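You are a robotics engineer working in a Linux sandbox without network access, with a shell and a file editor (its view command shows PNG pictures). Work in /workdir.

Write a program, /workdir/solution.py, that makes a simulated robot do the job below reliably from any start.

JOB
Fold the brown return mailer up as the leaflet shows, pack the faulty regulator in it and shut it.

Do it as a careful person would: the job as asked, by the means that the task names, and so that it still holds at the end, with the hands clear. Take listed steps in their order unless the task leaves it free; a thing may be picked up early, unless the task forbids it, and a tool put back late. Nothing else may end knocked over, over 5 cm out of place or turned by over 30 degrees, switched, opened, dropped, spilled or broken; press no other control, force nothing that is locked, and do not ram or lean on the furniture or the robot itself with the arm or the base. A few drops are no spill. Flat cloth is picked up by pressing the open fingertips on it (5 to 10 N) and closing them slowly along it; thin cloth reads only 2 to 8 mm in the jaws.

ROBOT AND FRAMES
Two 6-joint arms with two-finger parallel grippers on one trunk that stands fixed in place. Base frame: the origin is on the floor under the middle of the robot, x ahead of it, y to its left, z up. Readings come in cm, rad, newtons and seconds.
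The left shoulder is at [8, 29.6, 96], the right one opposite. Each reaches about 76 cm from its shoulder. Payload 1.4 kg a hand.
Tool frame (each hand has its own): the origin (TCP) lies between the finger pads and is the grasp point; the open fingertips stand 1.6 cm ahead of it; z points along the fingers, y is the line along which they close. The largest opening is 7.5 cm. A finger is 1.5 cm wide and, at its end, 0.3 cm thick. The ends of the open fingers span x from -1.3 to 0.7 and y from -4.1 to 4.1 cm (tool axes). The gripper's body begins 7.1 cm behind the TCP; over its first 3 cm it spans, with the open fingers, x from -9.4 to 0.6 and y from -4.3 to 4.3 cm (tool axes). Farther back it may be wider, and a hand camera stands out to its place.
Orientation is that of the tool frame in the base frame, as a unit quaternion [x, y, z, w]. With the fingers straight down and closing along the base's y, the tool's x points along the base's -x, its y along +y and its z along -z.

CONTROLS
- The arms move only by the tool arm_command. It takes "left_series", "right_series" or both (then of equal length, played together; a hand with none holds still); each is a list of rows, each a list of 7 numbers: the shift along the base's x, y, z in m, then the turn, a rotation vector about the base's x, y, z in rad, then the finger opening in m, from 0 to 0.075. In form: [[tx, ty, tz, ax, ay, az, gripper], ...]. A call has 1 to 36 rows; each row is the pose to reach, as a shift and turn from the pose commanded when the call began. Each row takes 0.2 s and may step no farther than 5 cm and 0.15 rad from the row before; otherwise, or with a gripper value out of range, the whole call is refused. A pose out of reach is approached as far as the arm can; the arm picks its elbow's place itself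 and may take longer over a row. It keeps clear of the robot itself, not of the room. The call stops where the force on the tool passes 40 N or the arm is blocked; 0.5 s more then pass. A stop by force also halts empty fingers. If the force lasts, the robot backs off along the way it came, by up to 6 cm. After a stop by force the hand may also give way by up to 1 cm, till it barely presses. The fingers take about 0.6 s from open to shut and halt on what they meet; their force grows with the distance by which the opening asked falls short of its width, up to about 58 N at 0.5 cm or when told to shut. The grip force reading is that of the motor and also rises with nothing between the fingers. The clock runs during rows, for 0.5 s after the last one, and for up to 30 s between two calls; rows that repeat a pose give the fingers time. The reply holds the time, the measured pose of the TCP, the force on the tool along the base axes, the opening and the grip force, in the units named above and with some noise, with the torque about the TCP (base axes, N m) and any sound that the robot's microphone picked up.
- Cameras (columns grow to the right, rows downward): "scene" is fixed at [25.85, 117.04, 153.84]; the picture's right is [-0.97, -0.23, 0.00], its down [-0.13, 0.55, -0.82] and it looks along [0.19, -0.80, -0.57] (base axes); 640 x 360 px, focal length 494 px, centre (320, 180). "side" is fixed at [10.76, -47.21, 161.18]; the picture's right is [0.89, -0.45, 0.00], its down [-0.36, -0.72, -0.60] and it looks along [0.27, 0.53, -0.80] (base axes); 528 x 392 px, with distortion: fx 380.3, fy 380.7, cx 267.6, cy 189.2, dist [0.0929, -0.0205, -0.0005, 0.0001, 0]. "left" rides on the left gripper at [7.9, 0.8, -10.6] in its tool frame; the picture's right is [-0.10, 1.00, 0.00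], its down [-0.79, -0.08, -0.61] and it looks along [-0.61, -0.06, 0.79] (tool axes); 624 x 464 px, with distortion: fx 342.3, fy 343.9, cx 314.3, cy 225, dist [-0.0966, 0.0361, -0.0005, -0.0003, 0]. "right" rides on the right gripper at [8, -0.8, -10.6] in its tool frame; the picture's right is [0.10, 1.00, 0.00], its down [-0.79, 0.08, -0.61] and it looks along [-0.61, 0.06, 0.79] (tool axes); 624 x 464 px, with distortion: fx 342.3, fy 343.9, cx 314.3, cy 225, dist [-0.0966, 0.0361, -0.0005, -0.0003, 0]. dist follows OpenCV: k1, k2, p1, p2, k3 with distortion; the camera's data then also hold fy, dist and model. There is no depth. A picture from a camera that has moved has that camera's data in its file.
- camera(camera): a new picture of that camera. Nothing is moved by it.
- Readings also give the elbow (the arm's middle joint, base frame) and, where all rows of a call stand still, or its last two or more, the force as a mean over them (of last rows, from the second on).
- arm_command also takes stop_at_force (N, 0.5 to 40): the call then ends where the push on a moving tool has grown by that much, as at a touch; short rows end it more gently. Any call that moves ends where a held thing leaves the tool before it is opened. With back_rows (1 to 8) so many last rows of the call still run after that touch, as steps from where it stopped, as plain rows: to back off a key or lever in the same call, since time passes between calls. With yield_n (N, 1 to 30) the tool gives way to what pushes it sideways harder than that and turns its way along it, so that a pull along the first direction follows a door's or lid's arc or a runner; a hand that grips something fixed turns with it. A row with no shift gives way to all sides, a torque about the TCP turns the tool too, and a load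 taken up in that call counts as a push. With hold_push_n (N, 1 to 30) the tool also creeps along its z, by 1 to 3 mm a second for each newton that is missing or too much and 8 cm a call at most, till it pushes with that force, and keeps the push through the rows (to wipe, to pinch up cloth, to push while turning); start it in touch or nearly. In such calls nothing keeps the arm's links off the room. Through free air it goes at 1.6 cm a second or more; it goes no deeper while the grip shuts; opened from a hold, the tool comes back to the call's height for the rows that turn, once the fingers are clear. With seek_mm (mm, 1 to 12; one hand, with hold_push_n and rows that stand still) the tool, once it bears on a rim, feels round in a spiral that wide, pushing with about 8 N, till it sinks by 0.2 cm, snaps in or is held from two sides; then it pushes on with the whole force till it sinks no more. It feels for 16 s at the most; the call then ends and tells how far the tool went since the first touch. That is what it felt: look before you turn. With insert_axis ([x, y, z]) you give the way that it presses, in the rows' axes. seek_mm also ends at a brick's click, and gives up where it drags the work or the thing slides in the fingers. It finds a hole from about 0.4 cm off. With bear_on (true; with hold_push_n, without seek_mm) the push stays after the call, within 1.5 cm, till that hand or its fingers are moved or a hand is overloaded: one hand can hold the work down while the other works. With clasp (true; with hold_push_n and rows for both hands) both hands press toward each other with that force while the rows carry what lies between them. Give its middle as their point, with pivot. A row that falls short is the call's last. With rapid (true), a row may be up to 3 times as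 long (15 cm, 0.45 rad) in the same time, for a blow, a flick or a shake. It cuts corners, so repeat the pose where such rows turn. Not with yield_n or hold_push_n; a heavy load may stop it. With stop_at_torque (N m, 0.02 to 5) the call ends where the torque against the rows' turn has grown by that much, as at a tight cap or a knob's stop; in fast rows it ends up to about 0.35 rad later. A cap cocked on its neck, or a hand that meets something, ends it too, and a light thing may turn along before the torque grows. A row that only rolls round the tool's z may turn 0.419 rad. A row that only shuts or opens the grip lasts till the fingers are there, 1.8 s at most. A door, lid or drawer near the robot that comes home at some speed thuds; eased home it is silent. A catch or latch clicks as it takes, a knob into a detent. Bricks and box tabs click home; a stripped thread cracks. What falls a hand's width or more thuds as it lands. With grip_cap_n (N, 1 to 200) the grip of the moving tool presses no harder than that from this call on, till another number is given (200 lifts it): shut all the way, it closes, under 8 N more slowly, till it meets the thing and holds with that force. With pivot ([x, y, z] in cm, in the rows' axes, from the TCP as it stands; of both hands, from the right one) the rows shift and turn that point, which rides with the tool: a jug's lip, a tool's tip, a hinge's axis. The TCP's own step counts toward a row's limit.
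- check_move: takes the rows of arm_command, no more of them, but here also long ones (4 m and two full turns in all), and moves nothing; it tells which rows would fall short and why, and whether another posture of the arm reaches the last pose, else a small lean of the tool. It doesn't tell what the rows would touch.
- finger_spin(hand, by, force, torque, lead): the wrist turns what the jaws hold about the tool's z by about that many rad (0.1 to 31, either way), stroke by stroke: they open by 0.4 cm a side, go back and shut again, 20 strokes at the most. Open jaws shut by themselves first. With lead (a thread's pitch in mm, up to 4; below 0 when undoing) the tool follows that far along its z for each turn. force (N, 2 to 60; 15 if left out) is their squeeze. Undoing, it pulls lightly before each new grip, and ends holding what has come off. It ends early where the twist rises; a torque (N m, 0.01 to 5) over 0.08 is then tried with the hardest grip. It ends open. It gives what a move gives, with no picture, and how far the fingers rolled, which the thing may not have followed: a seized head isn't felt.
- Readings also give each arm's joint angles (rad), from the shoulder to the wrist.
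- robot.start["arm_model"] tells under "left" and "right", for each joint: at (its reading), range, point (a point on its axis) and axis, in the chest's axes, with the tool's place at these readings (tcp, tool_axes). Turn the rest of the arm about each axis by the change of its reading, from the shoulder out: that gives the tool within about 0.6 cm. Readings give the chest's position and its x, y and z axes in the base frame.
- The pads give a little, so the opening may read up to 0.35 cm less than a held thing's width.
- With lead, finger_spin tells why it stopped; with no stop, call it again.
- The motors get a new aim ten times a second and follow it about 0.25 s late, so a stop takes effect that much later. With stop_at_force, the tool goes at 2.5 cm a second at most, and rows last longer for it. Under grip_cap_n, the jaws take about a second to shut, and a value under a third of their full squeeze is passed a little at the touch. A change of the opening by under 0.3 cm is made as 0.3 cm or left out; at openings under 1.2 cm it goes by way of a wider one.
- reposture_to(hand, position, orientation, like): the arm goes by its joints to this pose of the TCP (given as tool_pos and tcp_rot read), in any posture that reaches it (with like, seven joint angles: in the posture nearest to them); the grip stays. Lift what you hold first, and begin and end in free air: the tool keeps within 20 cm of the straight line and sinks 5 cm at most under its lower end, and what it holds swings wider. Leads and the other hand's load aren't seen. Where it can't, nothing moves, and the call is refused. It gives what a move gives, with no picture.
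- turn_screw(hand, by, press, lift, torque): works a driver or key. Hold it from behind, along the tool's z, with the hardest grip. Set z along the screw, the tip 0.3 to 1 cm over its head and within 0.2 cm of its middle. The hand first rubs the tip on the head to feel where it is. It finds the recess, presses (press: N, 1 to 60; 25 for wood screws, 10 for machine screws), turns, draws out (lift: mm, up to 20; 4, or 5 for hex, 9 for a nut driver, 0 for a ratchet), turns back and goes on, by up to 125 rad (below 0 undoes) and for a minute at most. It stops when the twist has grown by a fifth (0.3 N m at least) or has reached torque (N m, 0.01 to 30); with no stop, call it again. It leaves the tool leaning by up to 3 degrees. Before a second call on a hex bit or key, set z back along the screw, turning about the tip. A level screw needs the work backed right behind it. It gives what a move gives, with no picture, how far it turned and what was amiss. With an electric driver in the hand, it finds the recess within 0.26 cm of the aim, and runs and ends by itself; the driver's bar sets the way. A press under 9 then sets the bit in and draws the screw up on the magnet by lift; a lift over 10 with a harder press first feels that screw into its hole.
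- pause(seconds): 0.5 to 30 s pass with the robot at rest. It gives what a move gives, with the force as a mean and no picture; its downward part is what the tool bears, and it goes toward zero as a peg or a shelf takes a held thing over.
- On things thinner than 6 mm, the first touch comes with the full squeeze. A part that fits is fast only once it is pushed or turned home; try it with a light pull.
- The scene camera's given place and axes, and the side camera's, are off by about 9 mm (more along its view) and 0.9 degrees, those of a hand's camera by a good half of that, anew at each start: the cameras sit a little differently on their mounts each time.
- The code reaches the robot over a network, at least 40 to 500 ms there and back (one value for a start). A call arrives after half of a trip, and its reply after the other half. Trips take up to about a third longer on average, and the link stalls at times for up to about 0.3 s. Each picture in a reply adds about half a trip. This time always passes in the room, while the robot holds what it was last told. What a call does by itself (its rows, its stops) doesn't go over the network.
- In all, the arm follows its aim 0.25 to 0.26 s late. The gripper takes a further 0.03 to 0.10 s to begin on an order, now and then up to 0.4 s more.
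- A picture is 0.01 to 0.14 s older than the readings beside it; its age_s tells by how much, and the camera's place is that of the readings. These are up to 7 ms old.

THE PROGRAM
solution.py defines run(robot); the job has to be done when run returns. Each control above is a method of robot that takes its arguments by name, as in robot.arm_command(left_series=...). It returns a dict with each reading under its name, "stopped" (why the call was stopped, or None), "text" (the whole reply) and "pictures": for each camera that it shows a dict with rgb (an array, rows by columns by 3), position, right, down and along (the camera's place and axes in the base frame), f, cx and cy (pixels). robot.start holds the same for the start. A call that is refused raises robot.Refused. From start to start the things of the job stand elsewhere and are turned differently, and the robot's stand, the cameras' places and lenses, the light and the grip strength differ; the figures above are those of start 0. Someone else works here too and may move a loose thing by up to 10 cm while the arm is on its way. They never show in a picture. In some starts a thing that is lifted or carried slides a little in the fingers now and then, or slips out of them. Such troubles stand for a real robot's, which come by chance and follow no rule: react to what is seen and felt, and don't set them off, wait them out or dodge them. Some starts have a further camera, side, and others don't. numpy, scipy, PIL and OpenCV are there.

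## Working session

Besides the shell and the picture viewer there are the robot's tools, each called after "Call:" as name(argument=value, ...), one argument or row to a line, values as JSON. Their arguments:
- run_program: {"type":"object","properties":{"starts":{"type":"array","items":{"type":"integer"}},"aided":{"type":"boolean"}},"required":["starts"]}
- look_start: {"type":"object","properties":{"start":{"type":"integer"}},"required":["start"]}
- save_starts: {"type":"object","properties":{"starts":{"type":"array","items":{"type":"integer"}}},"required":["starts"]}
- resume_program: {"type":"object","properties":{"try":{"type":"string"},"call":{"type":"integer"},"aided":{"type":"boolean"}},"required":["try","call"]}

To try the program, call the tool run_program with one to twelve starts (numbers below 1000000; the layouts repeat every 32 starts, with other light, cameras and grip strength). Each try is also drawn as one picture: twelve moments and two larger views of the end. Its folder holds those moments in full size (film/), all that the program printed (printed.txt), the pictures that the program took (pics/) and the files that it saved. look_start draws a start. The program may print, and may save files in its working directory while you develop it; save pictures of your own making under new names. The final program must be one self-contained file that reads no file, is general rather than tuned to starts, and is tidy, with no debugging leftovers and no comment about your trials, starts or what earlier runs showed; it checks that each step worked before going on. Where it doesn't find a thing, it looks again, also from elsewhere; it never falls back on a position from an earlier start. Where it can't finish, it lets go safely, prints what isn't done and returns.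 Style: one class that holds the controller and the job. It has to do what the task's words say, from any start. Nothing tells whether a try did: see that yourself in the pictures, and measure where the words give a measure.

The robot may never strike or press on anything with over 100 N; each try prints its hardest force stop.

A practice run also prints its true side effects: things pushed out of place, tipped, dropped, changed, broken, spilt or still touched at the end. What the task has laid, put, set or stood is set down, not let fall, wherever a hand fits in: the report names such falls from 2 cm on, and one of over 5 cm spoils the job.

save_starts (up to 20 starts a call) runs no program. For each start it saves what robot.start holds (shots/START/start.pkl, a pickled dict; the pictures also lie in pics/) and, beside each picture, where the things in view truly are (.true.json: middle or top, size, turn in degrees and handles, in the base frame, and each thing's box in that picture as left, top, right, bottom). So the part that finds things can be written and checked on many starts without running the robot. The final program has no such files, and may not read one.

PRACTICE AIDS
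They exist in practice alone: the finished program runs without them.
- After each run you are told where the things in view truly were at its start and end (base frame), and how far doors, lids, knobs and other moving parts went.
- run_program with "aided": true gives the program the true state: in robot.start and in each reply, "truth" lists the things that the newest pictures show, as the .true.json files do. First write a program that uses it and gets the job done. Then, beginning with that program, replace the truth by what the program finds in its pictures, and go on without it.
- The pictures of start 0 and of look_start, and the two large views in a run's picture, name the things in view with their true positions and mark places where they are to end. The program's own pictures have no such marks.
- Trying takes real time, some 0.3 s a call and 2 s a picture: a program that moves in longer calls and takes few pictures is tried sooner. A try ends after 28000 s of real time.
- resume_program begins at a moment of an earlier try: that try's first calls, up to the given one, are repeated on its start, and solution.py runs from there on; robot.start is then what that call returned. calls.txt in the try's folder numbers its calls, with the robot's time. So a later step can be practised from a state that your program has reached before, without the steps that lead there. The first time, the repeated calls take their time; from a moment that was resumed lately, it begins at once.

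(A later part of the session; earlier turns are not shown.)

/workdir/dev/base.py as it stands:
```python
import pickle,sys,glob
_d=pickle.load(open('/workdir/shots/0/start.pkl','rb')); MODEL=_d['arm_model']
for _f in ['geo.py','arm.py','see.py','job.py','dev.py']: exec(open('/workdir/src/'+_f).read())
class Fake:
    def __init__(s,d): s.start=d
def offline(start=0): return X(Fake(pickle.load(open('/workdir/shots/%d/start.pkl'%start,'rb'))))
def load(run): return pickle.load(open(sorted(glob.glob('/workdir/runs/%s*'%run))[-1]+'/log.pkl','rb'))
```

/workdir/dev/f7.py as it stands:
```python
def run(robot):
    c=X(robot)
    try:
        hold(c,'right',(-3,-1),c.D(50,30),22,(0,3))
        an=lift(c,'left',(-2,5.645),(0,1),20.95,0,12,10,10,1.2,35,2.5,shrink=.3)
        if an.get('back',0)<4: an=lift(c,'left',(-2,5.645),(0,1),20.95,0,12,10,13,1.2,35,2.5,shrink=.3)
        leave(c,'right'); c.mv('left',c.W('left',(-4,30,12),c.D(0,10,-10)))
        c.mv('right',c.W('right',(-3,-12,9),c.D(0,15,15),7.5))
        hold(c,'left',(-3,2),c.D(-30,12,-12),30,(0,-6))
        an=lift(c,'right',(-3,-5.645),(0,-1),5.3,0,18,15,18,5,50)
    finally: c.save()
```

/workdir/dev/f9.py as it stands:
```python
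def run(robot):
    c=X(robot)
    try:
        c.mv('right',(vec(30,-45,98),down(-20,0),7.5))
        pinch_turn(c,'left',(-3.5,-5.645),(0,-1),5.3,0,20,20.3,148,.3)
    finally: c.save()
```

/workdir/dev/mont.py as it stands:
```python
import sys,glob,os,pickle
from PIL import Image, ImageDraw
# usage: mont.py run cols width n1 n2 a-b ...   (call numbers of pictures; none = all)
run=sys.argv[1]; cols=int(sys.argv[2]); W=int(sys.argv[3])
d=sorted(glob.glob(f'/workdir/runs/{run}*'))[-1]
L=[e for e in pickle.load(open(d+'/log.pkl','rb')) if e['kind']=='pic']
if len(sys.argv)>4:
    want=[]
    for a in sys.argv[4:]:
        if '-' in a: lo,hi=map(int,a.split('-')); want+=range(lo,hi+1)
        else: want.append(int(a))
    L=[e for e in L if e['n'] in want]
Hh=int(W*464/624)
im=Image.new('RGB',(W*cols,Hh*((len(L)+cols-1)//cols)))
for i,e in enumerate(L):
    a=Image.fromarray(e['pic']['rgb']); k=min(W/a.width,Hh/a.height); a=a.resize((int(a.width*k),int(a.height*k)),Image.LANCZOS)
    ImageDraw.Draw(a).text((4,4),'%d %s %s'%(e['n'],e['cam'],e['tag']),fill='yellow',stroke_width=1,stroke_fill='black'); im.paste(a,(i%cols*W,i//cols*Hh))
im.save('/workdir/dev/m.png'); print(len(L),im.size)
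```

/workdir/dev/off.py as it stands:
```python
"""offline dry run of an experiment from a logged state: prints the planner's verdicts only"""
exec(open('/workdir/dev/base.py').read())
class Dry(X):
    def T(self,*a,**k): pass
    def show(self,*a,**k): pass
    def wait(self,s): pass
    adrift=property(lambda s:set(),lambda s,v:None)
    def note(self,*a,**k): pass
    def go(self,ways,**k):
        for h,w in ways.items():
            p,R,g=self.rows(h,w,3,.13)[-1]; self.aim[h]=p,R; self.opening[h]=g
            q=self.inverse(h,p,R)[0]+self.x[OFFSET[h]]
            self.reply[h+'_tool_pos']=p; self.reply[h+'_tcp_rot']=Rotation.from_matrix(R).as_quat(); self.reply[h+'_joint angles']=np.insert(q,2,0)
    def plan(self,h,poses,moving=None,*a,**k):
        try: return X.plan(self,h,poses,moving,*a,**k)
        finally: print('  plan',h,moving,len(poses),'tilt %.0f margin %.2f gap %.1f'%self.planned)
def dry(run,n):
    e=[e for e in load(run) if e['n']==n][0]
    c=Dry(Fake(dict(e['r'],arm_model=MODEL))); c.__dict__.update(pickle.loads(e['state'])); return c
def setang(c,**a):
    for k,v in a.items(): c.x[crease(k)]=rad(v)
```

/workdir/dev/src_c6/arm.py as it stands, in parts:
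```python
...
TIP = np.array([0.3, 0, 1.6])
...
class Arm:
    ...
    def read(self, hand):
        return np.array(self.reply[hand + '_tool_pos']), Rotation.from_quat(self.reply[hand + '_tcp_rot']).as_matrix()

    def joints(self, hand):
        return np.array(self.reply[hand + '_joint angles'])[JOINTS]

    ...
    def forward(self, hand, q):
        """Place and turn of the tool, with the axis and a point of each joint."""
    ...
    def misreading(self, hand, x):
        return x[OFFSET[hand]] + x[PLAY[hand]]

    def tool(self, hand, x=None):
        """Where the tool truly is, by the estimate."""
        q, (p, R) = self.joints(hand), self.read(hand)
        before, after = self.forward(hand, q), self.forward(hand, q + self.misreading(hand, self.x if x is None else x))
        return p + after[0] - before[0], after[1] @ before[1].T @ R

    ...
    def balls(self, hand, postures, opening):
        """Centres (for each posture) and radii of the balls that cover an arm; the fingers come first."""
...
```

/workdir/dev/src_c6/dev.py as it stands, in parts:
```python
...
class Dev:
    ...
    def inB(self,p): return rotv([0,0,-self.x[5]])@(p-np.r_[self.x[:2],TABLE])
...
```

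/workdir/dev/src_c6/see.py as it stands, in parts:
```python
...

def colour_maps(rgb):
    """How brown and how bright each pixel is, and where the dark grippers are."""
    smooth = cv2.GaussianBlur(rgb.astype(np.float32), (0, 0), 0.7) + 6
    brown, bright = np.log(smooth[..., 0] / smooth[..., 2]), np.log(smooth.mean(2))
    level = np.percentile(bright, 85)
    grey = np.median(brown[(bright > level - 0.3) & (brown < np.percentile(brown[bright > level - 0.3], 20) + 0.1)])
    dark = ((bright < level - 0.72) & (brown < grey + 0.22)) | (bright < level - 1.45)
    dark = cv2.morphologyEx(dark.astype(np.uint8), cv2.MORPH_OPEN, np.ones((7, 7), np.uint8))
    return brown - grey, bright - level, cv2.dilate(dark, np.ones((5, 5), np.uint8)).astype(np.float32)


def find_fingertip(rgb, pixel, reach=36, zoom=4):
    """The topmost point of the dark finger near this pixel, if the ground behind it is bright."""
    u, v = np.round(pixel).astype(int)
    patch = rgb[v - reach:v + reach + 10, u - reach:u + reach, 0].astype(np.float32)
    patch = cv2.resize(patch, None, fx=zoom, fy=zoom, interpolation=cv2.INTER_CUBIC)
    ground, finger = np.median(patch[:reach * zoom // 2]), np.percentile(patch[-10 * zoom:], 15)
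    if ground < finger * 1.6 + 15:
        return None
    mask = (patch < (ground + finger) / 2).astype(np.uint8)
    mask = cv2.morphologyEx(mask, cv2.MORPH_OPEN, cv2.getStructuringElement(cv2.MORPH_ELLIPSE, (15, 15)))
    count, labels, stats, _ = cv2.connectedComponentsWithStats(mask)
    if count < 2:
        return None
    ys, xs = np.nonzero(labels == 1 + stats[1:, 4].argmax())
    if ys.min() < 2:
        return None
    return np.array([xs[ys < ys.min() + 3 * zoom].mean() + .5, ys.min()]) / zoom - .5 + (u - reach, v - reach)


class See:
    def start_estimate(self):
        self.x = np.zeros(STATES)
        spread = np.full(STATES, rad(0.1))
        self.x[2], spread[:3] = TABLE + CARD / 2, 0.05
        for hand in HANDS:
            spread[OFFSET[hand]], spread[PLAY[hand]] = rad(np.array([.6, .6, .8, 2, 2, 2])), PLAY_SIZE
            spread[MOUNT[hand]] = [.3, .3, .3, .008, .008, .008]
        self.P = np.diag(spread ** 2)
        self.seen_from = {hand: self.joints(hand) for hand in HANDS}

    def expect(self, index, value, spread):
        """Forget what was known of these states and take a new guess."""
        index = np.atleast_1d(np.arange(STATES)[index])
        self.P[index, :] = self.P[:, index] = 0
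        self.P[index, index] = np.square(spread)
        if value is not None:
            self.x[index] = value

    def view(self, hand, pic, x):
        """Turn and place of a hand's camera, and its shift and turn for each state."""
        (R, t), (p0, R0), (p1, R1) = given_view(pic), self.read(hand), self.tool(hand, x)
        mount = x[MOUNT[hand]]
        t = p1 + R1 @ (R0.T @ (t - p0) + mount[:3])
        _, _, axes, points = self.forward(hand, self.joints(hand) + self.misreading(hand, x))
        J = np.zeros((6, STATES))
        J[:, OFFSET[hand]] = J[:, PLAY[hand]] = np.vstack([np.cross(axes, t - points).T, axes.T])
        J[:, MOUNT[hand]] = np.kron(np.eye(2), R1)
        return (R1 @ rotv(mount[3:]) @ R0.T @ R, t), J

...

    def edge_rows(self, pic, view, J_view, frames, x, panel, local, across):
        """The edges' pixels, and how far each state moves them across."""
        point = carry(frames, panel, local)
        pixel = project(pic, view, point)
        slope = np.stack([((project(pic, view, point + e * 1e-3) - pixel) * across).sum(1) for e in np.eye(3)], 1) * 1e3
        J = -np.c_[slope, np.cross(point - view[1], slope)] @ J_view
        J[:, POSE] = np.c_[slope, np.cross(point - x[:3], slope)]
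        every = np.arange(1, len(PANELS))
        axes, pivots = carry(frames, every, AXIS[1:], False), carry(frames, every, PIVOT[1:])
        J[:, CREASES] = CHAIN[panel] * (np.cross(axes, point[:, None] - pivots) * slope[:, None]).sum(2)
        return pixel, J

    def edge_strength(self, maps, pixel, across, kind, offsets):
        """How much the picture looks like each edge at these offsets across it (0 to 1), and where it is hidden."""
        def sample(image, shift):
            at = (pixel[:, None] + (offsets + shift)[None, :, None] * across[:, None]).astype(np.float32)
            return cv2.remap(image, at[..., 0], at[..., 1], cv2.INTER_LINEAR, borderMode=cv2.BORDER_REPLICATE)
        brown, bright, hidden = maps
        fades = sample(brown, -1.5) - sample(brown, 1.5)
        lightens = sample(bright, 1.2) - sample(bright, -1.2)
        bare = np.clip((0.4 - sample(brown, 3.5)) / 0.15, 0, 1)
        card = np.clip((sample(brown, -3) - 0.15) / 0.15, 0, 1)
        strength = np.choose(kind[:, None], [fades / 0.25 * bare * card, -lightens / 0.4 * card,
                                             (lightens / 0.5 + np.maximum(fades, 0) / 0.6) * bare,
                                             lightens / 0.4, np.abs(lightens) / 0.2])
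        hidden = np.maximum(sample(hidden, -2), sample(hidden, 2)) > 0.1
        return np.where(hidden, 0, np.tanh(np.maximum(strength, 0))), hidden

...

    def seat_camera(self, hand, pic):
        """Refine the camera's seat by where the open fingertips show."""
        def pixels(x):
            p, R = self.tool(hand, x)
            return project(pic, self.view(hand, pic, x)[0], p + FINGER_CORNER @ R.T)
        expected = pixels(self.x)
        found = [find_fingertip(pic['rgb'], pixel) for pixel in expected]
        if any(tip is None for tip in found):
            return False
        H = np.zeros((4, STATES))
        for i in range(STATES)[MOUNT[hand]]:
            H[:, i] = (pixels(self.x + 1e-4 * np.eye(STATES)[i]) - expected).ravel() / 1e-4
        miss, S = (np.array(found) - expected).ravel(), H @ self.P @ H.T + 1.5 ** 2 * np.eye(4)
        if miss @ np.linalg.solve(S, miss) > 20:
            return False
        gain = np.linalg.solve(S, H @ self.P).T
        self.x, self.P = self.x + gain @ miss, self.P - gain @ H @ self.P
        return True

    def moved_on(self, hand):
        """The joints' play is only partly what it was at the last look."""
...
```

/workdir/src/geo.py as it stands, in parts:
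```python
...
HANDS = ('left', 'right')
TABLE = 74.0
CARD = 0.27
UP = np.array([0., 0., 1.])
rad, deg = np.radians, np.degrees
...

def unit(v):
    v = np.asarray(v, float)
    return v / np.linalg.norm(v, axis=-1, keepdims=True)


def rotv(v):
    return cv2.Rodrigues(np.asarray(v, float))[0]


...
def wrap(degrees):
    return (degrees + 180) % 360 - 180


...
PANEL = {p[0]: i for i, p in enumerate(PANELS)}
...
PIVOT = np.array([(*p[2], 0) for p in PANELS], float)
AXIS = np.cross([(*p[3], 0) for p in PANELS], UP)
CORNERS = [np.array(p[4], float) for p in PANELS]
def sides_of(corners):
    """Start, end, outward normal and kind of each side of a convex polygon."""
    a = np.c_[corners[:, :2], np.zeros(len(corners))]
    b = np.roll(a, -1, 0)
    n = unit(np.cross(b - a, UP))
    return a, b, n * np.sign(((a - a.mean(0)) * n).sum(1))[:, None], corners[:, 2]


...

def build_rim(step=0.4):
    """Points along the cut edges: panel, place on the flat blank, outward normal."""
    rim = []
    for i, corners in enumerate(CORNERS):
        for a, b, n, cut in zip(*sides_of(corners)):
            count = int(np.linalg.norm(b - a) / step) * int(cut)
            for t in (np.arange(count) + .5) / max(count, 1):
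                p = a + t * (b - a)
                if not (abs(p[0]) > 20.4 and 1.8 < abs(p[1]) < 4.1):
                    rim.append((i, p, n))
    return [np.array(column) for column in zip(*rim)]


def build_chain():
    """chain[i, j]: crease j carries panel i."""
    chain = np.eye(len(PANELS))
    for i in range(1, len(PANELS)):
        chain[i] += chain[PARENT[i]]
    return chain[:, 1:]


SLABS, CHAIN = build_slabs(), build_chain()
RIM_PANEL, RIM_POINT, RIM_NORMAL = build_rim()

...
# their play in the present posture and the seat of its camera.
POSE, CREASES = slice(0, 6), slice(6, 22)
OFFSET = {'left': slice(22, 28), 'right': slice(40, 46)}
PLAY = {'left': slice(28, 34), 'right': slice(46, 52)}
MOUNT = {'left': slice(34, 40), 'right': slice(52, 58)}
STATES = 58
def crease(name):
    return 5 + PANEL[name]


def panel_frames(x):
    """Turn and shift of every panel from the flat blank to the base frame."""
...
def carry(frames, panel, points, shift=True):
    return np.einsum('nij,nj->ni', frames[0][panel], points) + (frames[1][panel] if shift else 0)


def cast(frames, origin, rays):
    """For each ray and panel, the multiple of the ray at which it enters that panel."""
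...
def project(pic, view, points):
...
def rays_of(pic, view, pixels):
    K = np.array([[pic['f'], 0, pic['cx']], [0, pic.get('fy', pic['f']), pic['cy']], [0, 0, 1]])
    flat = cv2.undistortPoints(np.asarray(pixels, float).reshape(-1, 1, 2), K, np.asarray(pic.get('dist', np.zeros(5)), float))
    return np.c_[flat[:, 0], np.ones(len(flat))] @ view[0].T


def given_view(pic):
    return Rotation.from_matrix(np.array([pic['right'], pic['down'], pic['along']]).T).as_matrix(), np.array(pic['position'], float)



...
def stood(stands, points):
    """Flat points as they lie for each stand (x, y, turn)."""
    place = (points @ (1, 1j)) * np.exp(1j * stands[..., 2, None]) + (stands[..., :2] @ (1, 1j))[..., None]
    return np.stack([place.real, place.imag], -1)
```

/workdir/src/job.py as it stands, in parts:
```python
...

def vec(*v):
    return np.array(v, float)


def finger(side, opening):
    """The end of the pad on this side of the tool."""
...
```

View /workdir/dev/m.png

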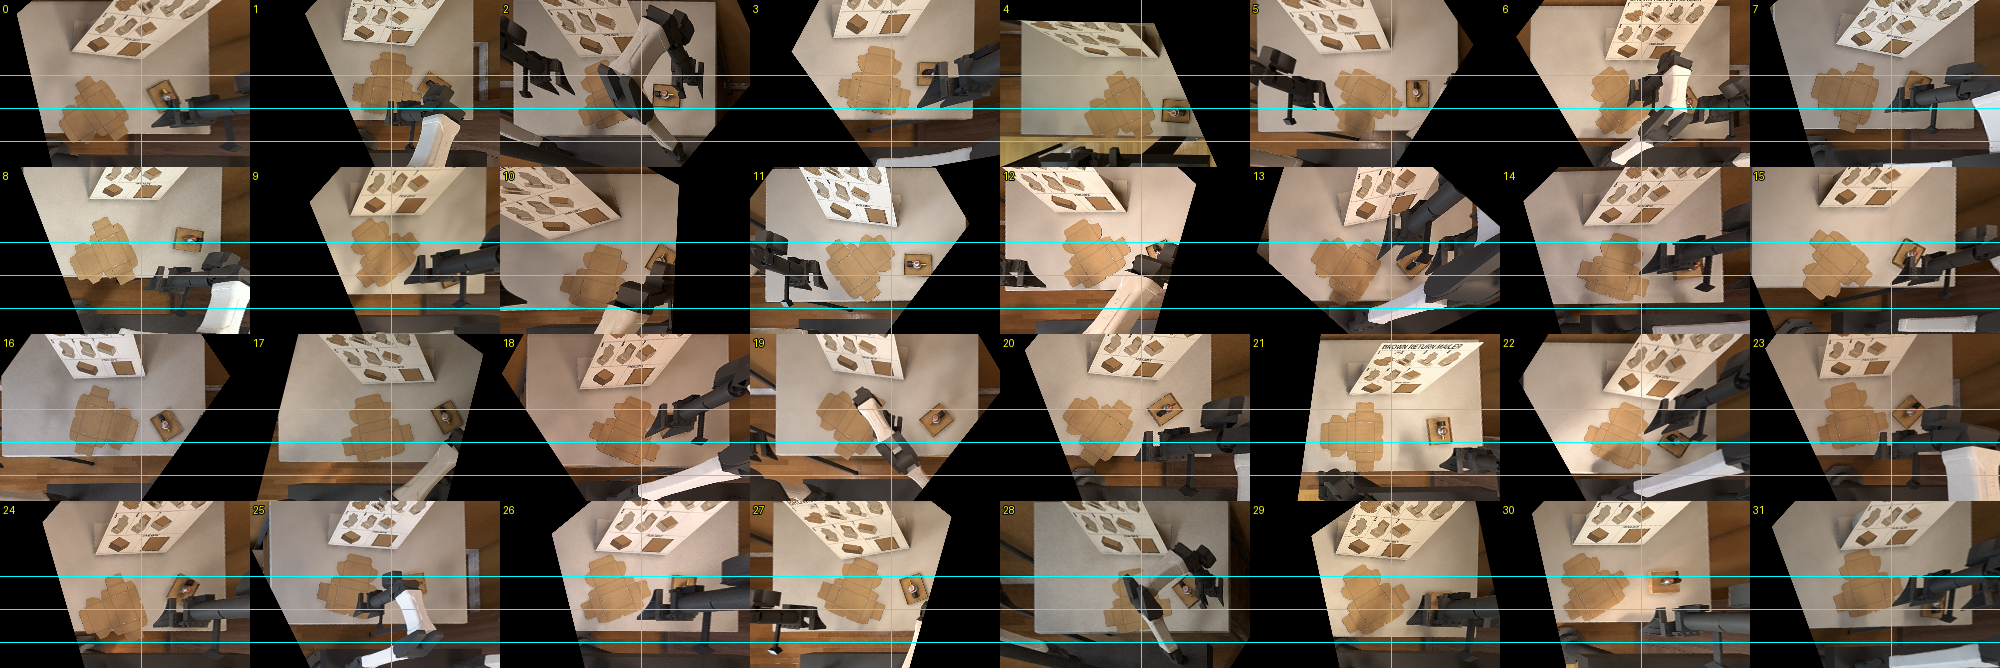

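```bash
cd /workdir; rm -rf dev/src_c7; cp -r src dev/src_c7; python3 - <<'E'
s=open('src/geo.py').read()
a=s.index("def build_rim"); b=s.index("def build_chain")
s=s[:a]+'''def build_rim(step=0.4):
    """Points along the cut edges and the creases: panel, place on the flat blank, outward normal, whether on a crease."""
    rim = []
    for i, corners in enumerate(CORNERS[1:], 1):
        for a, b, n, cut in zip(*sides_of(corners)):
            fold = np.abs(np.cross([a - PIVOT[i], b - PIVOT[i]], AXIS[i])).max() < 0.01
            count = int(np.linalg.norm(b - a) / step) * int(cut or fold)
            for t in (np.arange(count) + .5) / max(count, 1):
                p = a + t * (b - a) + 0.1 * fold * n
                if not (abs(p[0]) > 20.4 and 1.8 < abs(p[1]) < 4.1):
                    rim.append((i, p, n, fold))
    return [np.array(column) for column in zip(*rim)]


'''+s[b:]
s=s.replace("RIM_PANEL, RIM_POINT, RIM_NORMAL = build_rim()","RIM_PANEL, RIM_POINT, RIM_NORMAL, RIM_FOLD = build_rim()")
s=s.replace("POSE, CREASES = slice(0, 6), slice(6, 22)","POSE, CREASES, STAND = slice(0, 6), slice(6, 22), [0, 1, 5]")
open('src/geo.py','w').write(s)

s=open('src/see.py').read()
a=s.index("def colour_maps"); b=s.index("def find_fingertip")
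s=s[:a]+'''def lattice(*axes):
    return np.stack(np.meshgrid(*axes, indexing='ij'), -1).reshape(-1, len(axes))


def sample(image, pixels):
    """The image at these pixels (rows by columns by 2), 0 outside it."""
    return cv2.remap(image, *np.moveaxis(pixels.astype(np.float32), -1, 0), cv2.INTER_LINEAR)


'''+s[b:]
s=s.replace("""        self.seen_from = {hand: self.joints(hand) for hand in HANDS}
""","""        self.seen_from = {hand: self.joints(hand) for hand in HANDS}
        self.edge, self.tray, self.grey = 22.0, None, {}
""")
a=s.index("    def view("); b=s.index("    def edge_rows")
s=s[:a]+'''    def loosen(self, index, spread):
        self.P[index, index] += np.square(spread)

    def view(self, pic, x=None):
        """Turn and place of a picture's camera, and its shift and turn for each state."""
        hand, x, J = pic['camera'], self.x if x is None else x, np.zeros((6, STATES))
        if hand not in HANDS:
            return given_view(pic), J
        (R, t), (p0, R0), (p1, R1) = given_view(pic), self.read(hand), self.tool(hand, x)
        mount = x[MOUNT[hand]]
        t = p1 + R1 @ (R0.T @ (t - p0) + mount[:3])
        _, _, axes, points = self.forward(hand, self.joints(hand) + self.misreading(hand, x))
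        J[:, OFFSET[hand]] = J[:, PLAY[hand]] = np.vstack([np.cross(axes, t - points).T, axes.T])
        J[:, MOUNT[hand]] = np.kron(np.eye(2), R1)
        return (R1 @ rotv(mount[3:]) @ R0.T @ R, t), J

    def bare_table(self, view, rays):
        """Which rays meet the table where only the mailer can lie."""
        spot = view[1][:2] + rays[:, :2] * (TABLE - view[1][2]) / np.minimum(rays[:, 2:], -1e-3)
        bare = (spot[:, 0] > self.edge + 1) & (spot[:, 0] < self.edge + 42) & (spot[:, 1] > -35) & (spot[:, 1] < 62)
        return bare if self.tray is None else bare & (np.linalg.norm(spot - self.tray.mean(0), axis=1) > 12)

    def develop(self, camera, pic):
        """Add maps of how brown and how bright each pixel is, where an arm hides things, and what is surely card (1) or not (-1)."""
        pic = dict(pic, camera=camera)
        height, width = pic['rgb'].shape[:2]
        smooth = cv2.GaussianBlur(pic['rgb'].astype(np.float32), (0, 0), 0.7) + 6
        brown, bright = np.log(smooth[..., 0] / smooth[..., 2]), np.log(smooth.mean(2))
        view, pixels = self.view(pic)[0], lattice(np.arange(4, height, 8), np.arange(4, width, 8))[:, ::-1]
        rays = rays_of(pic, view, pixels)
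        bare = self.bare_table(view, rays)
        bright -= np.percentile(bright, 85)
        tint, light = brown[4::8, 4::8].ravel(), bright[4::8, 4::8].ravel()
        table = bare & (light > -0.6) & (tint < self.grey.get(camera, 9) + 0.15)
        if table.sum() > 100:
            self.grey[camera] = np.median(tint[table & (tint < np.percentile(tint[table], 20) + 0.12)])
        brown -= self.grey.get(camera, 0.2)
        hidden = ((bright < -0.72) & (brown < 0.18)) | (bright < -1.45)
        hidden = cv2.dilate(cv2.morphologyEx(hidden.astype(np.uint8), cv2.MORPH_OPEN, np.ones((7, 7), np.uint8)), np.ones((5, 5), np.uint8))
        for hand in HANDS:
            centres, radii = self.balls(hand, self.joints(hand)[None] + self.x[OFFSET[hand]], 0)
            for centre, radius in zip(centres[0, -6:], radii[-6:]):
                depth = (centre - view[1]) @ view[0][:, 2]
                if hand != camera and depth > 8:
                    cv2.circle(hidden, np.round(project(pic, view, centre)).astype(int), int(radius * pic['f'] / depth), 1, -1)
        bare = cv2.resize(bare.reshape(-1, len(range(4, width, 8))).astype(np.float32), (width, height))
        card = np.minimum(np.clip((brown - 0.19) / 0.1, -1, 1), bare) * (1 - hidden)
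        return dict(pic, brown=brown, bright=bright, hidden=hidden.astype(np.float32), card=card, pixels=pixels)

    def search(self, pic, middle, reach, swing):
        """The stand near this one at which the mailer's outline best parts card from table, and the share of it that does."""
        view, x = self.view(pic)[0], self.x.copy()
        for step, turn, gap in ((2, 8, 1.3), (0.5, 2, 0.6)):
            x[STAND] = middle
            frames = panel_frames(x)
            inside, outside = (carry(frames, RIM_PANEL, RIM_POINT + side * gap * RIM_NORMAL) for side in (-1, 1))
            clear = np.flatnonzero(np.isinf(cast(frames, view[1], outside - view[1]).min(1)))[::3]
            probes = np.vstack([inside[clear], outside[clear]])
            flat = (probes[:, :2] - middle[:2]) @ rotv(middle[2] * UP)[:2, :2]
            changes = lattice(*(np.arange(-most, most + 0.01, by) for most, by in ((reach, step), (reach, step), (swing, turn))))
            stands, scores = middle + changes * (1, 1, rad(1)), []
            for some in np.array_split(stands, len(stands) // 2000 + 1):
                points = np.dstack([stood(some, flat), np.tile(probes[:, 2], (len(some), 1))])
                scores.append(sample(pic['card'], project(pic, view, points)) @ np.repeat([0.5, -0.5], len(clear)) / len(clear))
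            scores = np.concatenate(scores)
            best = (scores - 0.002 * np.linalg.norm(changes / (step, step, turn), axis=1)).argmax()
            middle, reach, swing = stands[best], 2, 8
        return middle, scores[best]

    def overlap(self, pic, x):
        """How many of the picture's cells agree with this estimate as to where card is, and how many don't."""
        view, card = self.view(pic, x)[0], pic['card'][4::8, 4::8].ravel()
        sure = np.abs(card) > 0.5
        covered = np.isfinite(cast(panel_frames(x), view[1], rays_of(pic, view, pic['pixels'])[sure]).min(1, initial=np.inf))
        return (covered & (card[sure] > 0)).sum(), (covered != (card[sure] > 0)).sum()

    def edge_model(self, pic, view, frames, x):
        """The edges that should show: panel, point on the blank, way across in the picture, and what lies either side."""
        count = len(RIM_PANEL)
        panel, fold, face = np.tile(RIM_PANEL, 2), np.tile(RIM_FOLD, 2), np.repeat([1., -1.], count)
        local, outward = np.tile(RIM_POINT, (2, 1)) + face[:, None] * UP * CARD / 2, np.tile(RIM_NORMAL, (2, 1))
        point, out = carry(frames, panel, local), carry(frames, panel, outward, False)
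        normal = frames[0][panel, :, 2] * face[:, None]
        sight = unit(view[1] - point)
        face_shows = (normal * sight).sum(1) > 0.08
        pixel = project(pic, view, point)
        height, width = pic['rgb'].shape[:2]
        depth = (point - view[1]) @ view[0][:, 2]
        cut_width = (out * sight).sum(1) * CARD * pic['f'] / np.maximum(depth, 1)
        keep = np.where(face_shows, (cut_width < 0.7) | (cut_width > 1.5), cut_width > 0.7)
        keep &= ~fold | ((face < 0) & (x[5 + panel] > rad(55)))
        keep &= (depth > 3) & (np.abs(pixel - (width / 2, height / 2)) < (width / 2 - 4, height / 2 - 4)).all(1)
        panel, fold, local, point, out, normal, pixel, face_shows, cut_width = (
            a[keep] for a in (panel, fold, local, point, out, normal, pixel, face_shows, cut_width))
        along = project(pic, view, point + 0.02 * np.cross(normal, out)) - pixel
        across = unit(along[:, ::-1] * (1, -1) + 1e-12)
        inward = np.where(face_shows[:, None], out, normal)
        across *= np.sign(((pixel - project(pic, view, point - 0.02 * inward)) * across).sum(1))[:, None]
        hits = cast(frames, view[1], point - view[1])
        hits[np.arange(len(panel)), panel] = np.inf
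        seen = hits.min(1, initial=np.inf) > 0.995
        backed = np.zeros(len(panel), bool)
        for reach in (1.5, 4) if len(panel) else ():
            rays = rays_of(pic, view, pixel + reach * across)
            backed |= np.isfinite(cast(frames, view[1], rays).min(1)) | ~self.bare_table(view, rays)
        # kind 0: face | table, 1: face | cut, 2: cut | table, 3: cut | other, 4: face | other
        both = face_shows & (cut_width > 1.5)
        kind = np.where(fold, 4 * (both | backed), np.where(both, 1, np.where(face_shows, 4 * backed, 2 + backed)))
        return panel[seen], local[seen], pixel[seen], across[seen], kind[seen]

'''+s[b:]
a=s.index("    def edge_strength"); b=s.index("    def seat_camera")
s=s[:a]+'''    def edge_strength(self, pic, pixel, across, kind, offsets):
        """How much the picture looks like each edge at these offsets across it (0 to 1), and where it is hidden."""
        def at(name, shift):
            pixels = pixel[:, None] + (offsets + shift)[None, :, None] * across[:, None]
            return sample(pic[name], np.clip(pixels, 0, np.array(pic[name].shape[::-1]) - 1))
        fades, lightens = at('brown', -1.5) - at('brown', 1.5), at('bright', 1.2) - at('bright', -1.2)
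        bare, card = np.clip((0.35 - at('brown', 3.5)) / 0.15, 0, 1), np.clip((at('brown', -3) - 0.12) / 0.12, 0, 1)
        strength = np.choose(kind[:, None], [fades / 0.25 * bare * card, -lightens / 0.4 * card,
                                             (lightens / 0.5 + np.maximum(fades, 0) / 0.6) * bare,
                                             lightens / 0.4, np.hypot(lightens, fades) / 0.3 * card])
        hidden = np.maximum(at('hidden', -2), at('hidden', 2)) > 0.1
        return np.where(hidden, 0, np.tanh(np.maximum(strength, 0))), hidden

    def support(self, pic, x, slack=3):
        """How well the picture bears out this estimate."""
        _, _, *edges = self.edge_model(pic, self.view(pic, x)[0], panel_frames(x), x)
        score = -0.3 * self.overlap(pic, x)[1]
        if len(edges[0]):
            strength, hidden = self.edge_strength(pic, *edges, np.arange(-slack, slack + 1.))
            score += (strength.max(1) - 0.3)[~hidden.any(1)].sum()
        return score

    def fit(self, pic, x, rounds=(24, 16, 10, 6, 4, 3)):
        """Pull the estimate, beginning at x, onto the picture's edges."""
        x, prior = x.copy(), np.linalg.inv(self.P)
        information = prior
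        for widest in rounds:
            (view, J_view), frames = self.view(pic, x), panel_frames(x)
            panel, local, pixel, across, kind = self.edge_model(pic, view, frames, x)
            if len(panel) < 5:
                break
            _, J = self.edge_rows(pic, view, J_view, frames, x, panel, local, across)
            reach = np.clip(3 * np.sqrt(((J @ self.P) * J).sum(1)), 3, widest)
            offsets = np.arange(-widest - .5, widest + .6, 0.5)
            strength, _ = self.edge_strength(pic, pixel, across, kind, offsets)
            a, b, c = strength[:, :-2], strength[:, 1:-1], strength[:, 2:]
            peak = np.where((b >= a) & (b > c) & (b > 0.2) & (np.abs(offsets[1:-1]) <= reach[:, None]), b, 0)
            where = offsets[1:-1] + 0.25 * np.clip((a - c) / np.minimum(a - 2 * b + c, -1e-6), -1, 1)
            change = np.zeros(STATES)
            for share in (0.6, 0.4, 0.3, 0.25):
                width = np.maximum(reach * share, 0.9)
                miss = where - (J @ change)[:, None]
                vote = peak ** 2 * np.exp(-0.5 * (miss / width[:, None]) ** 2)
                total = vote.sum(1) + 1e-9
                weight = total / (total + 0.15) / (1.6 * width) ** 2
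                information = prior + J.T @ (J * weight[:, None])
                change = np.linalg.solve(information, J.T @ (weight * (vote * where).sum(1) / total) - prior @ (x - self.x))
            x += change
        return x, information

'''+s[b:]
s=s.replace("self.view(hand, pic, x)[0], p + FINGER","self.view(pic, x)[0], p + FINGER")
open('src/see.py','w').write(s)
E
cat > dev/t4.py <<'E'
exec(open('/workdir/dev/base.py').read())
import time
LAY=pickle.load(open('/workdir/dev/lay.pkl','rb'))
for s in range(32):
    c=offline(s); m=LAY[s]['brown return mailer']; out=[]; t=time.time()
    for cam,p in c.reply['pictures'].items():
        pic=c.develop(cam,p); st,sc=c.search(pic,vec(46,15,0),20,180)
        out.append('%s %.2f %4.1f %4.0f'%(cam[:2],sc,np.linalg.norm(st[:2]-m['centre'][:2]),wrap(deg(st[2])-m['yaw'])))
    print(s,' | '.join(out),'%.1fs'%(time.time()-t))
E
python3 dev/t4.py
```

```text
0 sc 0.64  2.6    0 | ri 0.15 34.8   84 | le 0.36  2.1   -2 | si 0.68  0.8    0 1.6s
1 sc 0.65  0.4    1 | ri 0.29  1.7    1 | le 0.41  0.7    1 | si 0.61  1.9   -1 1.3s
2 sc 0.47  2.5    1 | ri 0.25  3.1    1 | le 0.40  2.1    1 | si 0.78  1.2    1 1.3s
3 sc 0.51  2.2    0 | ri 0.20  3.8    0 | le 0.36  2.9   -2 | si 0.74  0.3    0 1.3s
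4 sc 0.75  2.3    0 | ri 0.48  1.4   -2 | le 0.34  5.8   -6 | si 0.56  0.9    0 1.4s
5 sc 0.86  1.0    0 | ri 0.12  6.7  -16 | le 0.55  1.7    0 | si 0.72  1.1    0 1.4s
6 sc 0.70  2.4    1 | ri 0.40  3.4   -1 | le 0.50  0.9    1 | si 0.93  0.3    1 1.2s
7 sc 0.87  0.6   -1 | ri 0.10 14.0   53 | le 0.47  1.6   -1 | si 0.76  1.2   -1 1.2s
8 sc 0.61  2.1    0 | ri 0.21  3.4    0 | le 0.38  4.0    8 | si 0.54  1.8    0 1.2s
9 sc 0.79  1.4    0 | ri 0.59  1.4   -2 | le 0.59  2.4   -4 | si 0.69  1.3    0 1.3s
10 sc 0.41  4.6    1 | ri 0.11 40.6 -119 | le 0.59  1.2   -1 | si 0.52  1.0    1 1.2s
11 sc 0.96  3.1    0 | ri 0.22  0.6    0 | le 0.58  2.0   -2 | si 0.63  1.1    0 1.2s
12 sc 0.81  2.3    0 | ri 0.10 12.5   80 | le 0.38  1.4   -2 | si 0.66  2.4    0 1.3s
13 sc 0.79  3.3    0 | ri 0.31  1.9    0 | le 0.65  1.7    0 | si 0.79  1.4    0 1.2s
14 sc 0.76  1.7    2 | ri 0.81  2.3   -4 | le 0.59  1.4    0 | si 0.92  1.2    0 1.4s
15 sc 0.66  1.9    0 | ri 0.14 40.4 -166 | le 0.62  0.8    2 | si 0.68  1.8    0 1.3s
16 sc 0.76  2.8    0 | ri 0.19  3.5   -2 | le 0.21  4.1  178 | si 0.75  2.7    0 1.2s
17 sc 0.69  1.8    1 | ri 0.09 13.2  113 | le 0.17  6.0 -127 | si 0.55  1.8   -1 1.3s
18 sc 0.73  2.0    0 | ri 0.26  3.2    2 | le 0.74  0.9    2 | si 0.62  0.9    0 1.2s
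19 sc 0.53  0.6    0 | ri 0.18  1.5    6 | le 0.61  4.0   -6 | si 0.76  1.9    0 1.1s
20 sc 0.72  0.6    0 | ri 0.10 10.1   58 | le 0.58  2.0   -6 | si 0.70  2.6    0 1.2s
21 sc 0.93  0.0    2 | ri 0.31  1.8    0 | le 0.68  2.5    2 | si 0.50  0.5    0 1.2s
22 sc 0.66  3.2   -1 | ri 0.25  4.1    3 | le 0.55  1.7    1 | si 0.56  2.0    1 1.3s
23 sc 0.81  0.9    1 | ri 0.12 18.0   85 | le 0.43  0.9    1 | si 0.71  1.6   -1 1.4s
24 sc 0.70  1.0    0 | ri 0.21  4.3    0 | le 0.66  0.5    0 | si 0.67  1.4    0 1.3s
25 sc 0.59  3.5    1 | ri 0.29  4.7   -1 | le 0.32  2.0    3 | si 0.75  0.9   -1 1.3s
26 sc 0.85  2.6    0 | ri 0.12  6.9    0 | le 0.69  1.0    2 | si 0.76  1.0    0 1.3s
27 sc 0.70  2.1    0 | ri 0.19  7.1    6 | le 0.65  0.4    6 | si 0.51  0.8    0 1.4s
28 sc 0.31  3.2    0 | ri 0.15  6.6    0 | le 0.42  1.8    0 | si 0.84  0.4    0 1.3s
29 sc 0.84  0.9   -1 | ri 0.28  2.9    1 | le 0.75  1.0    3 | si 0.81  2.6   -1 1.3s
30 sc 0.83  0.9    0 | ri 0.11 10.9   86 | le 0.48  1.2   -6 | si 0.70  1.6    0 1.2s
31 sc 0.66  2.8    1 | ri 0.34  4.3   -3 | le 0.63  1.6    3 | si 0.65  1.8    1 1.3s
```

```bash
cd /workdir; cat >> src/see.py <<'E'

    def scan(self, pic, name, guess):
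        """Try a crease at every angle, with some favour for the one expected."""
        x, angles = self.x.copy(), np.r_[guess, np.arange(-30, 125, 6)]
        scores = []
        for angle in angles:
            x[crease(name)] = rad(angle)
            scores.append(self.support(pic, x, 5) - min(((angle - guess) / 8) ** 2, 8))
        return rad(angles[np.argmax(scores)])

    def track(self, pic, guesses):
        """Bring the estimate up to date with a hand's picture; False if that doesn't show the mailer where it should."""
        self.moved_on(pic['camera'])
        self.loosen(STAND, vec(0.3, 0.3, rad(1)))
        self.loosen(np.arange(STATES)[CREASES], np.where(np.abs(self.x[CREASES]) > 0.1, rad(1), rad(0.1)))
        for name, guess in guesses.items():
            self.expect(crease(name), rad(guess), rad(20))
        if guesses:
            self.x[STAND] = self.fit(pic, self.x)[0][STAND]
        for name, guess in guesses.items():
            self.expect(crease(name), self.scan(pic, name, guess), rad(5))
        x, information = self.fit(pic, self.x)
        right, wrong = self.overlap(pic, x)
        self.seen = right, wrong  # DEV
        if wrong > 40 + 0.2 * right:
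            return False
        self.x, self.P = x, np.linalg.inv(information)
        return True
E
python3 - <<'E'
s=open('/workdir/src/job.py').read()
v='''def vec(*v):
    return np.array(v, float)


'''
s=s.replace(v,''); open('/workdir/src/job.py','w').write(s)
g=open('/workdir/src/geo.py').read()
g=g.replace("def unit(v):",v+"def unit(v):"); open('/workdir/src/geo.py','w').write(g)
E
cat > dev/t5.py <<'E'
exec(open('/workdir/dev/base.py').read())
import time
c=offline(21); c.edge=23; rng=np.random.default_rng(int(sys.argv[1]))
for r in sys.argv[2:]:
  L=load(r); last={}
  for a,e in zip(L,L[1:]):
    if e['kind']!='pic' or e['cam'] not in HANDS or e['tag'] not in('','set','packed','peeled'): continue
    c.__dict__.update(pickle.loads(e['state'])); c.reply=e['r']; h=e['cam']; ref=c.x.copy()
    tip=lambda: c.inB(c.tool(h)[0]+c.tool(h)[1]@TIP)
    t0=tip(); c.__dict__.update(pickle.loads(a['state'])); c.x[:22]=ref[:22]
    g={k:deg(ref[crease(k)])+rng.normal(0,6) for k in list(PANEL)[1:] if k in last and abs(deg(ref[crease(k)])-last[k])>6}
    last={k:deg(ref[crease(k)]) for k in PANEL}
    c.expect(STAND,ref[STAND]+rng.normal(0,1,3)*(.4,.4,rad(1.2)),[.4,.4,rad(1.2)])
    t1=tip(); t=time.time(); ok=c.track(c.develop(h,e['pic']),g)
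    print(r,e['n'],h[0],e['tag'][:3],'' if ok else 'LOST',*c.seen,'tip %.2f>%.2f'%(np.linalg.norm(t1-t0),np.linalg.norm(tip()-t0)),'yaw %.1f'%deg(c.x[5]-ref[5]),' '.join('%s%s %.0f>%.0f'%(k,'*'*(k in g),last[k],c.angle(k)) for k in list(PANEL)[1:] if k in g or abs(c.angle(k)-last[k])>2),'%.1fs'%(time.time()-t))
E
python3 dev/t5.py 0 054 055 056 052
```

```text
054 51 r   483 1 tip 0.27>0.27 yaw -0.7  0.1s
054 58 r set  628 0 tip 0.66>0.13 yaw -0.5 front* 57>57 back* 83>83 1.2s
054 61 l   776 3 tip 0.22>0.28 yaw -0.3  0.1s
054 65 r   444 55 tip 1.23>0.05 yaw 0.2 front* 91>91 0.9s
054 70 r set  914 14 tip 0.24>0.05 yaw -0.3 frontearR* 94>93 0.8s
054 72 r   528 22 tip 0.87>0.15 yaw 0.1  0.1s
054 77 r set  1062 17 tip 0.53>0.04 yaw -0.0 backearR* 88>90 0.5s
054 82 r   1257 11 tip 0.64>0.07 yaw -0.1 front* 57>57 0.4s
054 85 l   507 40 tip 0.80>0.14 yaw 0.1 front* 90>89 0.6s
054 90 l set  1002 14 tip 0.30>0.01 yaw 0.2 frontearL* 95>94 0.7s
054 92 l   522 22 tip 1.26>0.21 yaw 0.2  0.1s
054 97 l set  1205 24 tip 0.24>0.04 yaw 0.2 backearL* 92>93 0.6s
054 99 l   516 32 tip 1.36>0.11 yaw 0.3  0.1s
054 104 l set  600 34 tip 0.93>0.05 yaw 0.1 back* 88>88 0.5s
054 106 l   533 12 tip 0.55>0.12 yaw 0.2  0.1s
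055 99 l   405 15 tip 0.71>0.09 yaw -0.0  0.1s
055 104 l set  309 16 tip 0.36>0.35 yaw 1.1 back* 90>90 0.5s
055 106 l   561 9 tip 0.80>0.09 yaw 0.6  0.1s
055 119 r   1065 24 tip 1.02>0.04 yaw 0.0 outerL* 90>95 topL* 81>83 innerL* 100>107 1.4s
055 122 r  LOST 434 138 tip 0.65>0.49 yaw -0.7  0.1s
056 136 r   680 16 tip 0.77>0.24 yaw 0.2  0.1s
056 139 r   920 7 tip 0.74>0.20 yaw 0.2  0.1s
056 147 l   1068 2 tip 0.12>0.15 yaw -0.5 topR* 93>96 innerR* 87>85 0.9s
056 155 r  LOST 0 454 tip 2.10>2.03 yaw 2.0 topL* 93>96 innerL* 86>90 0.6s
056 164 r pac  915 105 tip 0.61>0.20 yaw -0.4  0.1s
052 183 l   777 17 tip 0.13>0.12 yaw 0.1  0.1s
052 187 r   0 0 tip 0.48>0.15 yaw -0.8  0.0s
052 197 r set  566 10 tip 0.43>0.28 yaw 0.1 tuck* 74>71 0.5s
052 199 r   220 2 tip 1.07>0.21 yaw -0.4  0.1s
052 202 r set  285 0 tip 1.07>0.10 yaw -0.7 wingR* 33>32 0.5s
052 204 r   251 2 tip 0.36>0.07 yaw -0.7  0.1s
052 211 r set  245 3 tip 0.89>0.20 yaw -0.5 wingR* 94>94 0.5s
052 216 r   912 7 tip 0.44>0.14 yaw -0.3  0.1s
052 219 l   186 13 tip 0.61>0.13 yaw -0.7  0.1s
052 222 l set  188 10 tip 0.60>0.04 yaw 0.1 wingL* 33>33 0.5s
052 224 l   329 4 tip 0.95>0.20 yaw -0.3  0.1s
052 231 l set  296 7 tip 0.38>0.29 yaw 1.4 wingL* 93>88 0.5s
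052 237 r   319 3 tip 1.02>0.31 yaw 0.1  0.1s
052 240 l   313 12 tip 0.69>0.41 yaw 0.3  0.1s
```

```bash
cd /workdir; python3 dev/mont.py 053 3 560; cat dev/i2.py | head -20
```

```text
5 (1680, 832)
def run(robot):
    c=X(robot)
    try:
        for p,R in (((36,-28,92),down(0,0)),((44,-28,86),down(0,0)),((47,-34,84),down(90,0)),((38,-28,80),down(0,35)),((47,-38,80),down(90,35))):
            c.travel('right',c.plan('right',[Pose(vec(*p),R,7.5)])[0]); c.T('right',fit=False)
        print([t for t in c.truth if 'regul' in t['name']])
    except Hitch as e: print('HITCH',e)
    finally: c.save()
```

View /workdir/dev/m.png

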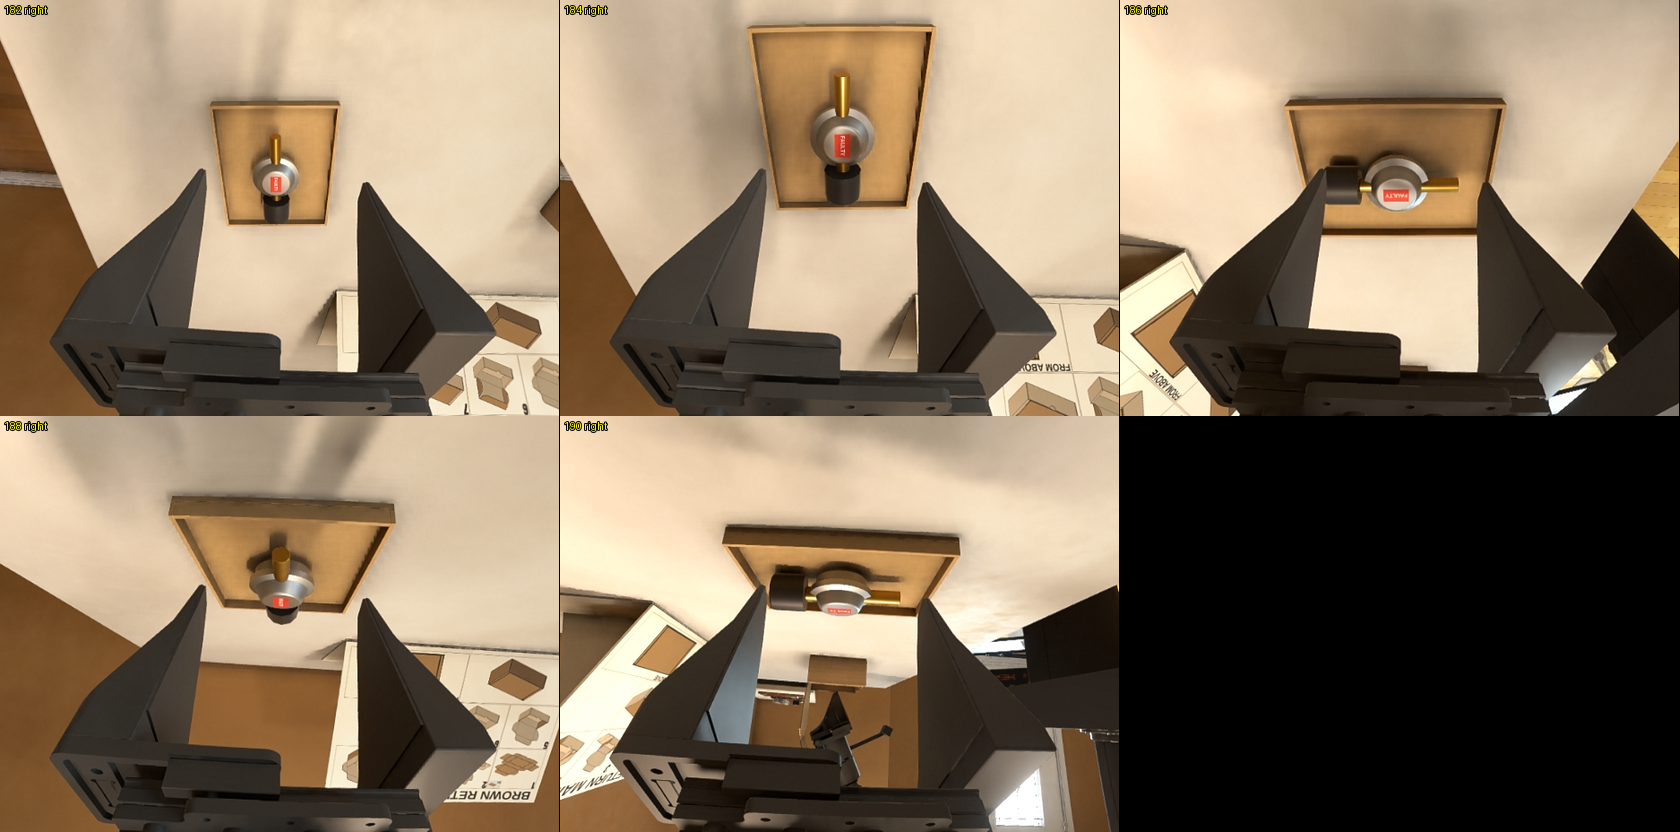

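```bash
cd /workdir; grep -h "peel(" dev/*.py | grep -E "10\.95|5\.645|21\.9|front|tuck" | cut -c1-200; cat dev/stands.py | head -30
```

```text
exec(open('/workdir/dev/off.py').read())
class Got(Exception): pass
class Rec(Dry):
    def approach(self,h,make,moving=None,pinch=False,**k): self.got=(h,make(),moving,pinch); raise Got
def record(c,f,*a,**ang):
    setang(c,**ang)
    try: f(*a)
    except Got: pass
    return c.got
def need(c,got,stand):
    "least tilt (deg) with joint margin > .08, ignoring clearance"
    h,poses,moving,pinch=got
    place,turn,opening,point,push=(np.array(k) for k in zip(*c.placed(poses,stand)))
    tl=PITCHES if pinch else TILTS; R=Rotation.from_rotvec(tl).as_matrix(); R=turn[:,None]@R if pinch else R@turn[:,None]
    m=c.inverse(h,place[:,None]-(R@point[:,None,:,None])[...,0],R)[1]>.08
    if pinch: m=m.all(0)[None]
    return np.where(m,deg(np.linalg.norm(tl,axis=1)),99).min(1).max()
if __name__=='__main__':
    c=dry('047',188); c.__class__=Rec; c.x[22:]=0; S={}
    for k in PANEL:
        if k!='floor': setang(c,**{k:0})
    setang(c,back=88,front=60,tuck=20)
    for sd in 'LR':
        s=SIDE[sd]; h=WORKER[sd]
        S['hold'+sd]=record(c,c.hold_front,h)
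        S['peel'+sd]=record(c,c.peel,h,'inner'+sd,(s*15.305,-1),(s,0),5.2,90,20,11,25,35)
        S['fear'+sd]=record(c,c.fold_ear,'front',sd,front=90)
        S['bear'+sd]=record(c,c.fold_ear,'back',sd,**{'backear'+sd:-30})
        S['sq'+sd]=record(c,c.square_back_wall,sd)
        S['roll'+sd]=record(c,c.roll_in,sd,**{'inner'+sd:9})
```

```bash
cd /workdir; grep -n "peel" dev/*.py dev/src_c3/job.py dev/src_c6/job.py | grep -v "15.305" | cut -c1-190 | head -12; head -8 runs/020*/printed.txt | cut -c1-200; grep -h "peeled" runs/02[0-6]*/printed.txt runs/030*/printed.txt | cut -c1-120 | head
```

```text
dev/f8.py:5:        peel(c,'left',(-9,-7.8),(-1,0),5.1,90,10,7,18,0,45)
dev/prim.py:27:def peel(c,h,hinge,d,L,head,pitch,cap,F,X,upto,inset=1.0,look=True):
dev/t5.py:7:    if e['kind']!='pic' or e['cam'] not in HANDS or e['tag'] not in('','set','packed','peeled'): continue
dev/src_c3/job.py:118:    def peel(self, hand, hinge, outward, length, heading, pitch, squeeze, press, upto=47):
dev/src_c3/job.py:135:        self.look(hand, 'peeled')
dev/src_c6/job.py:74:    def peel(self, hand, name, hinge, outward, length, heading, pitch, squeeze, press, upto=47):
dev/src_c6/job.py:89:        self.look(hand, 'peeled')
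#19  left [44.   16.5  74.1  -1.72  0.  ] {} n 103 moved [0.02 0.23 0.04]
#20 down left tip [-3.83 -4.59 -0.07] F [ 1.81 -0.45 24.2 ] w 7.18
#21 squeeze left tip [-3.79 -5.04 -0.05] F [-2.12  0.54 23.6 ] w 6.22
grip 9.8
#23 top left [44.  16.5 74.1 -1.5  0. ] {'front': 20.3, 'outerL': 1.0} 
#23 top left tip [-3.73 -4.02 -0.7 ] F [-0.41 -3.51 14.4 ] w 4.76
#25 set left [43.9  16.6  74.2  -1.72  0.  ] {'front': 20.3} n 91 moved [-0.1   0.09 -0.11]
  #26 None ['left hand out of reach, approached as far as the arm can: row 9 (row 9: the arm would meet the other arm; short by 1.0 cm and 0.157 rad)']
#33 peeled left [43.9  16.2  74.2  -1.72  0.  ] tuck 23 n 78 moved [-0.03 -0.16  0.  ]
```

```bash
cd /workdir; ls runs/020*/ runs/022*/ | head -20; grep -ln "peel" dev/*.py | xargs grep -nE "'front'|tuck|21\.92|5\.645" | grep -i peel | cut -c1-220; grep -n "peel" dev/g[1-4].py dev/f9.py dev/f10.py dev/f7.py| cut -c1-200
```

```text
runs/020_start21/:
calls.txt
film
film.png
log.pkl
pics
printed.txt
solution.py

runs/022_start21/:
calls.txt
film
film.png
log.pkl
pics
printed.txt
solution.py
dev/g3.py:4:        c.peel('left',(-15.305,-2),(-1,0),5.2,90,10,9,22)
dev/g3.py:5:        c.peel('left',(15.305,-2),(1,0),5.2,90,10,9,22)
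```

```bash
cd /workdir; for r in 020 022; do sed -n '/^def run/,$p' runs/${r}_start21/solution.py | grep -n "peel" | cut -c1-200; done; grep -E "squeeze|top|peeled|set" runs/020*/printed.txt | cut -c1-150 | head -12
```

```text
5:            an=peel(c,'left',(-3.5,-5.645),(0,-1),5.3,0,12,cap,F,Xf,48)
4:        an=peel(c,h,(-3,21.92),(0,1),4.7,0,12,12,26,4,48)
#21 squeeze left tip [-3.79 -5.04 -0.05] F [-2.12  0.54 23.6 ] w 6.22
#23 top left [44.  16.5 74.1 -1.5  0. ] {'front': 20.3, 'outerL': 1.0} 
#23 top left tip [-3.73 -4.02 -0.7 ] F [-0.41 -3.51 14.4 ] w 4.76
#25 set left [43.9  16.6  74.2  -1.72  0.  ] {'front': 20.3} n 91 moved [-0.1   0.09 -0.11]
#39 set left [43.9  16.6  74.2  -1.72  0.  ] {'front': 20.3} n 145 moved [-0.14  0.18 -0.12]
```

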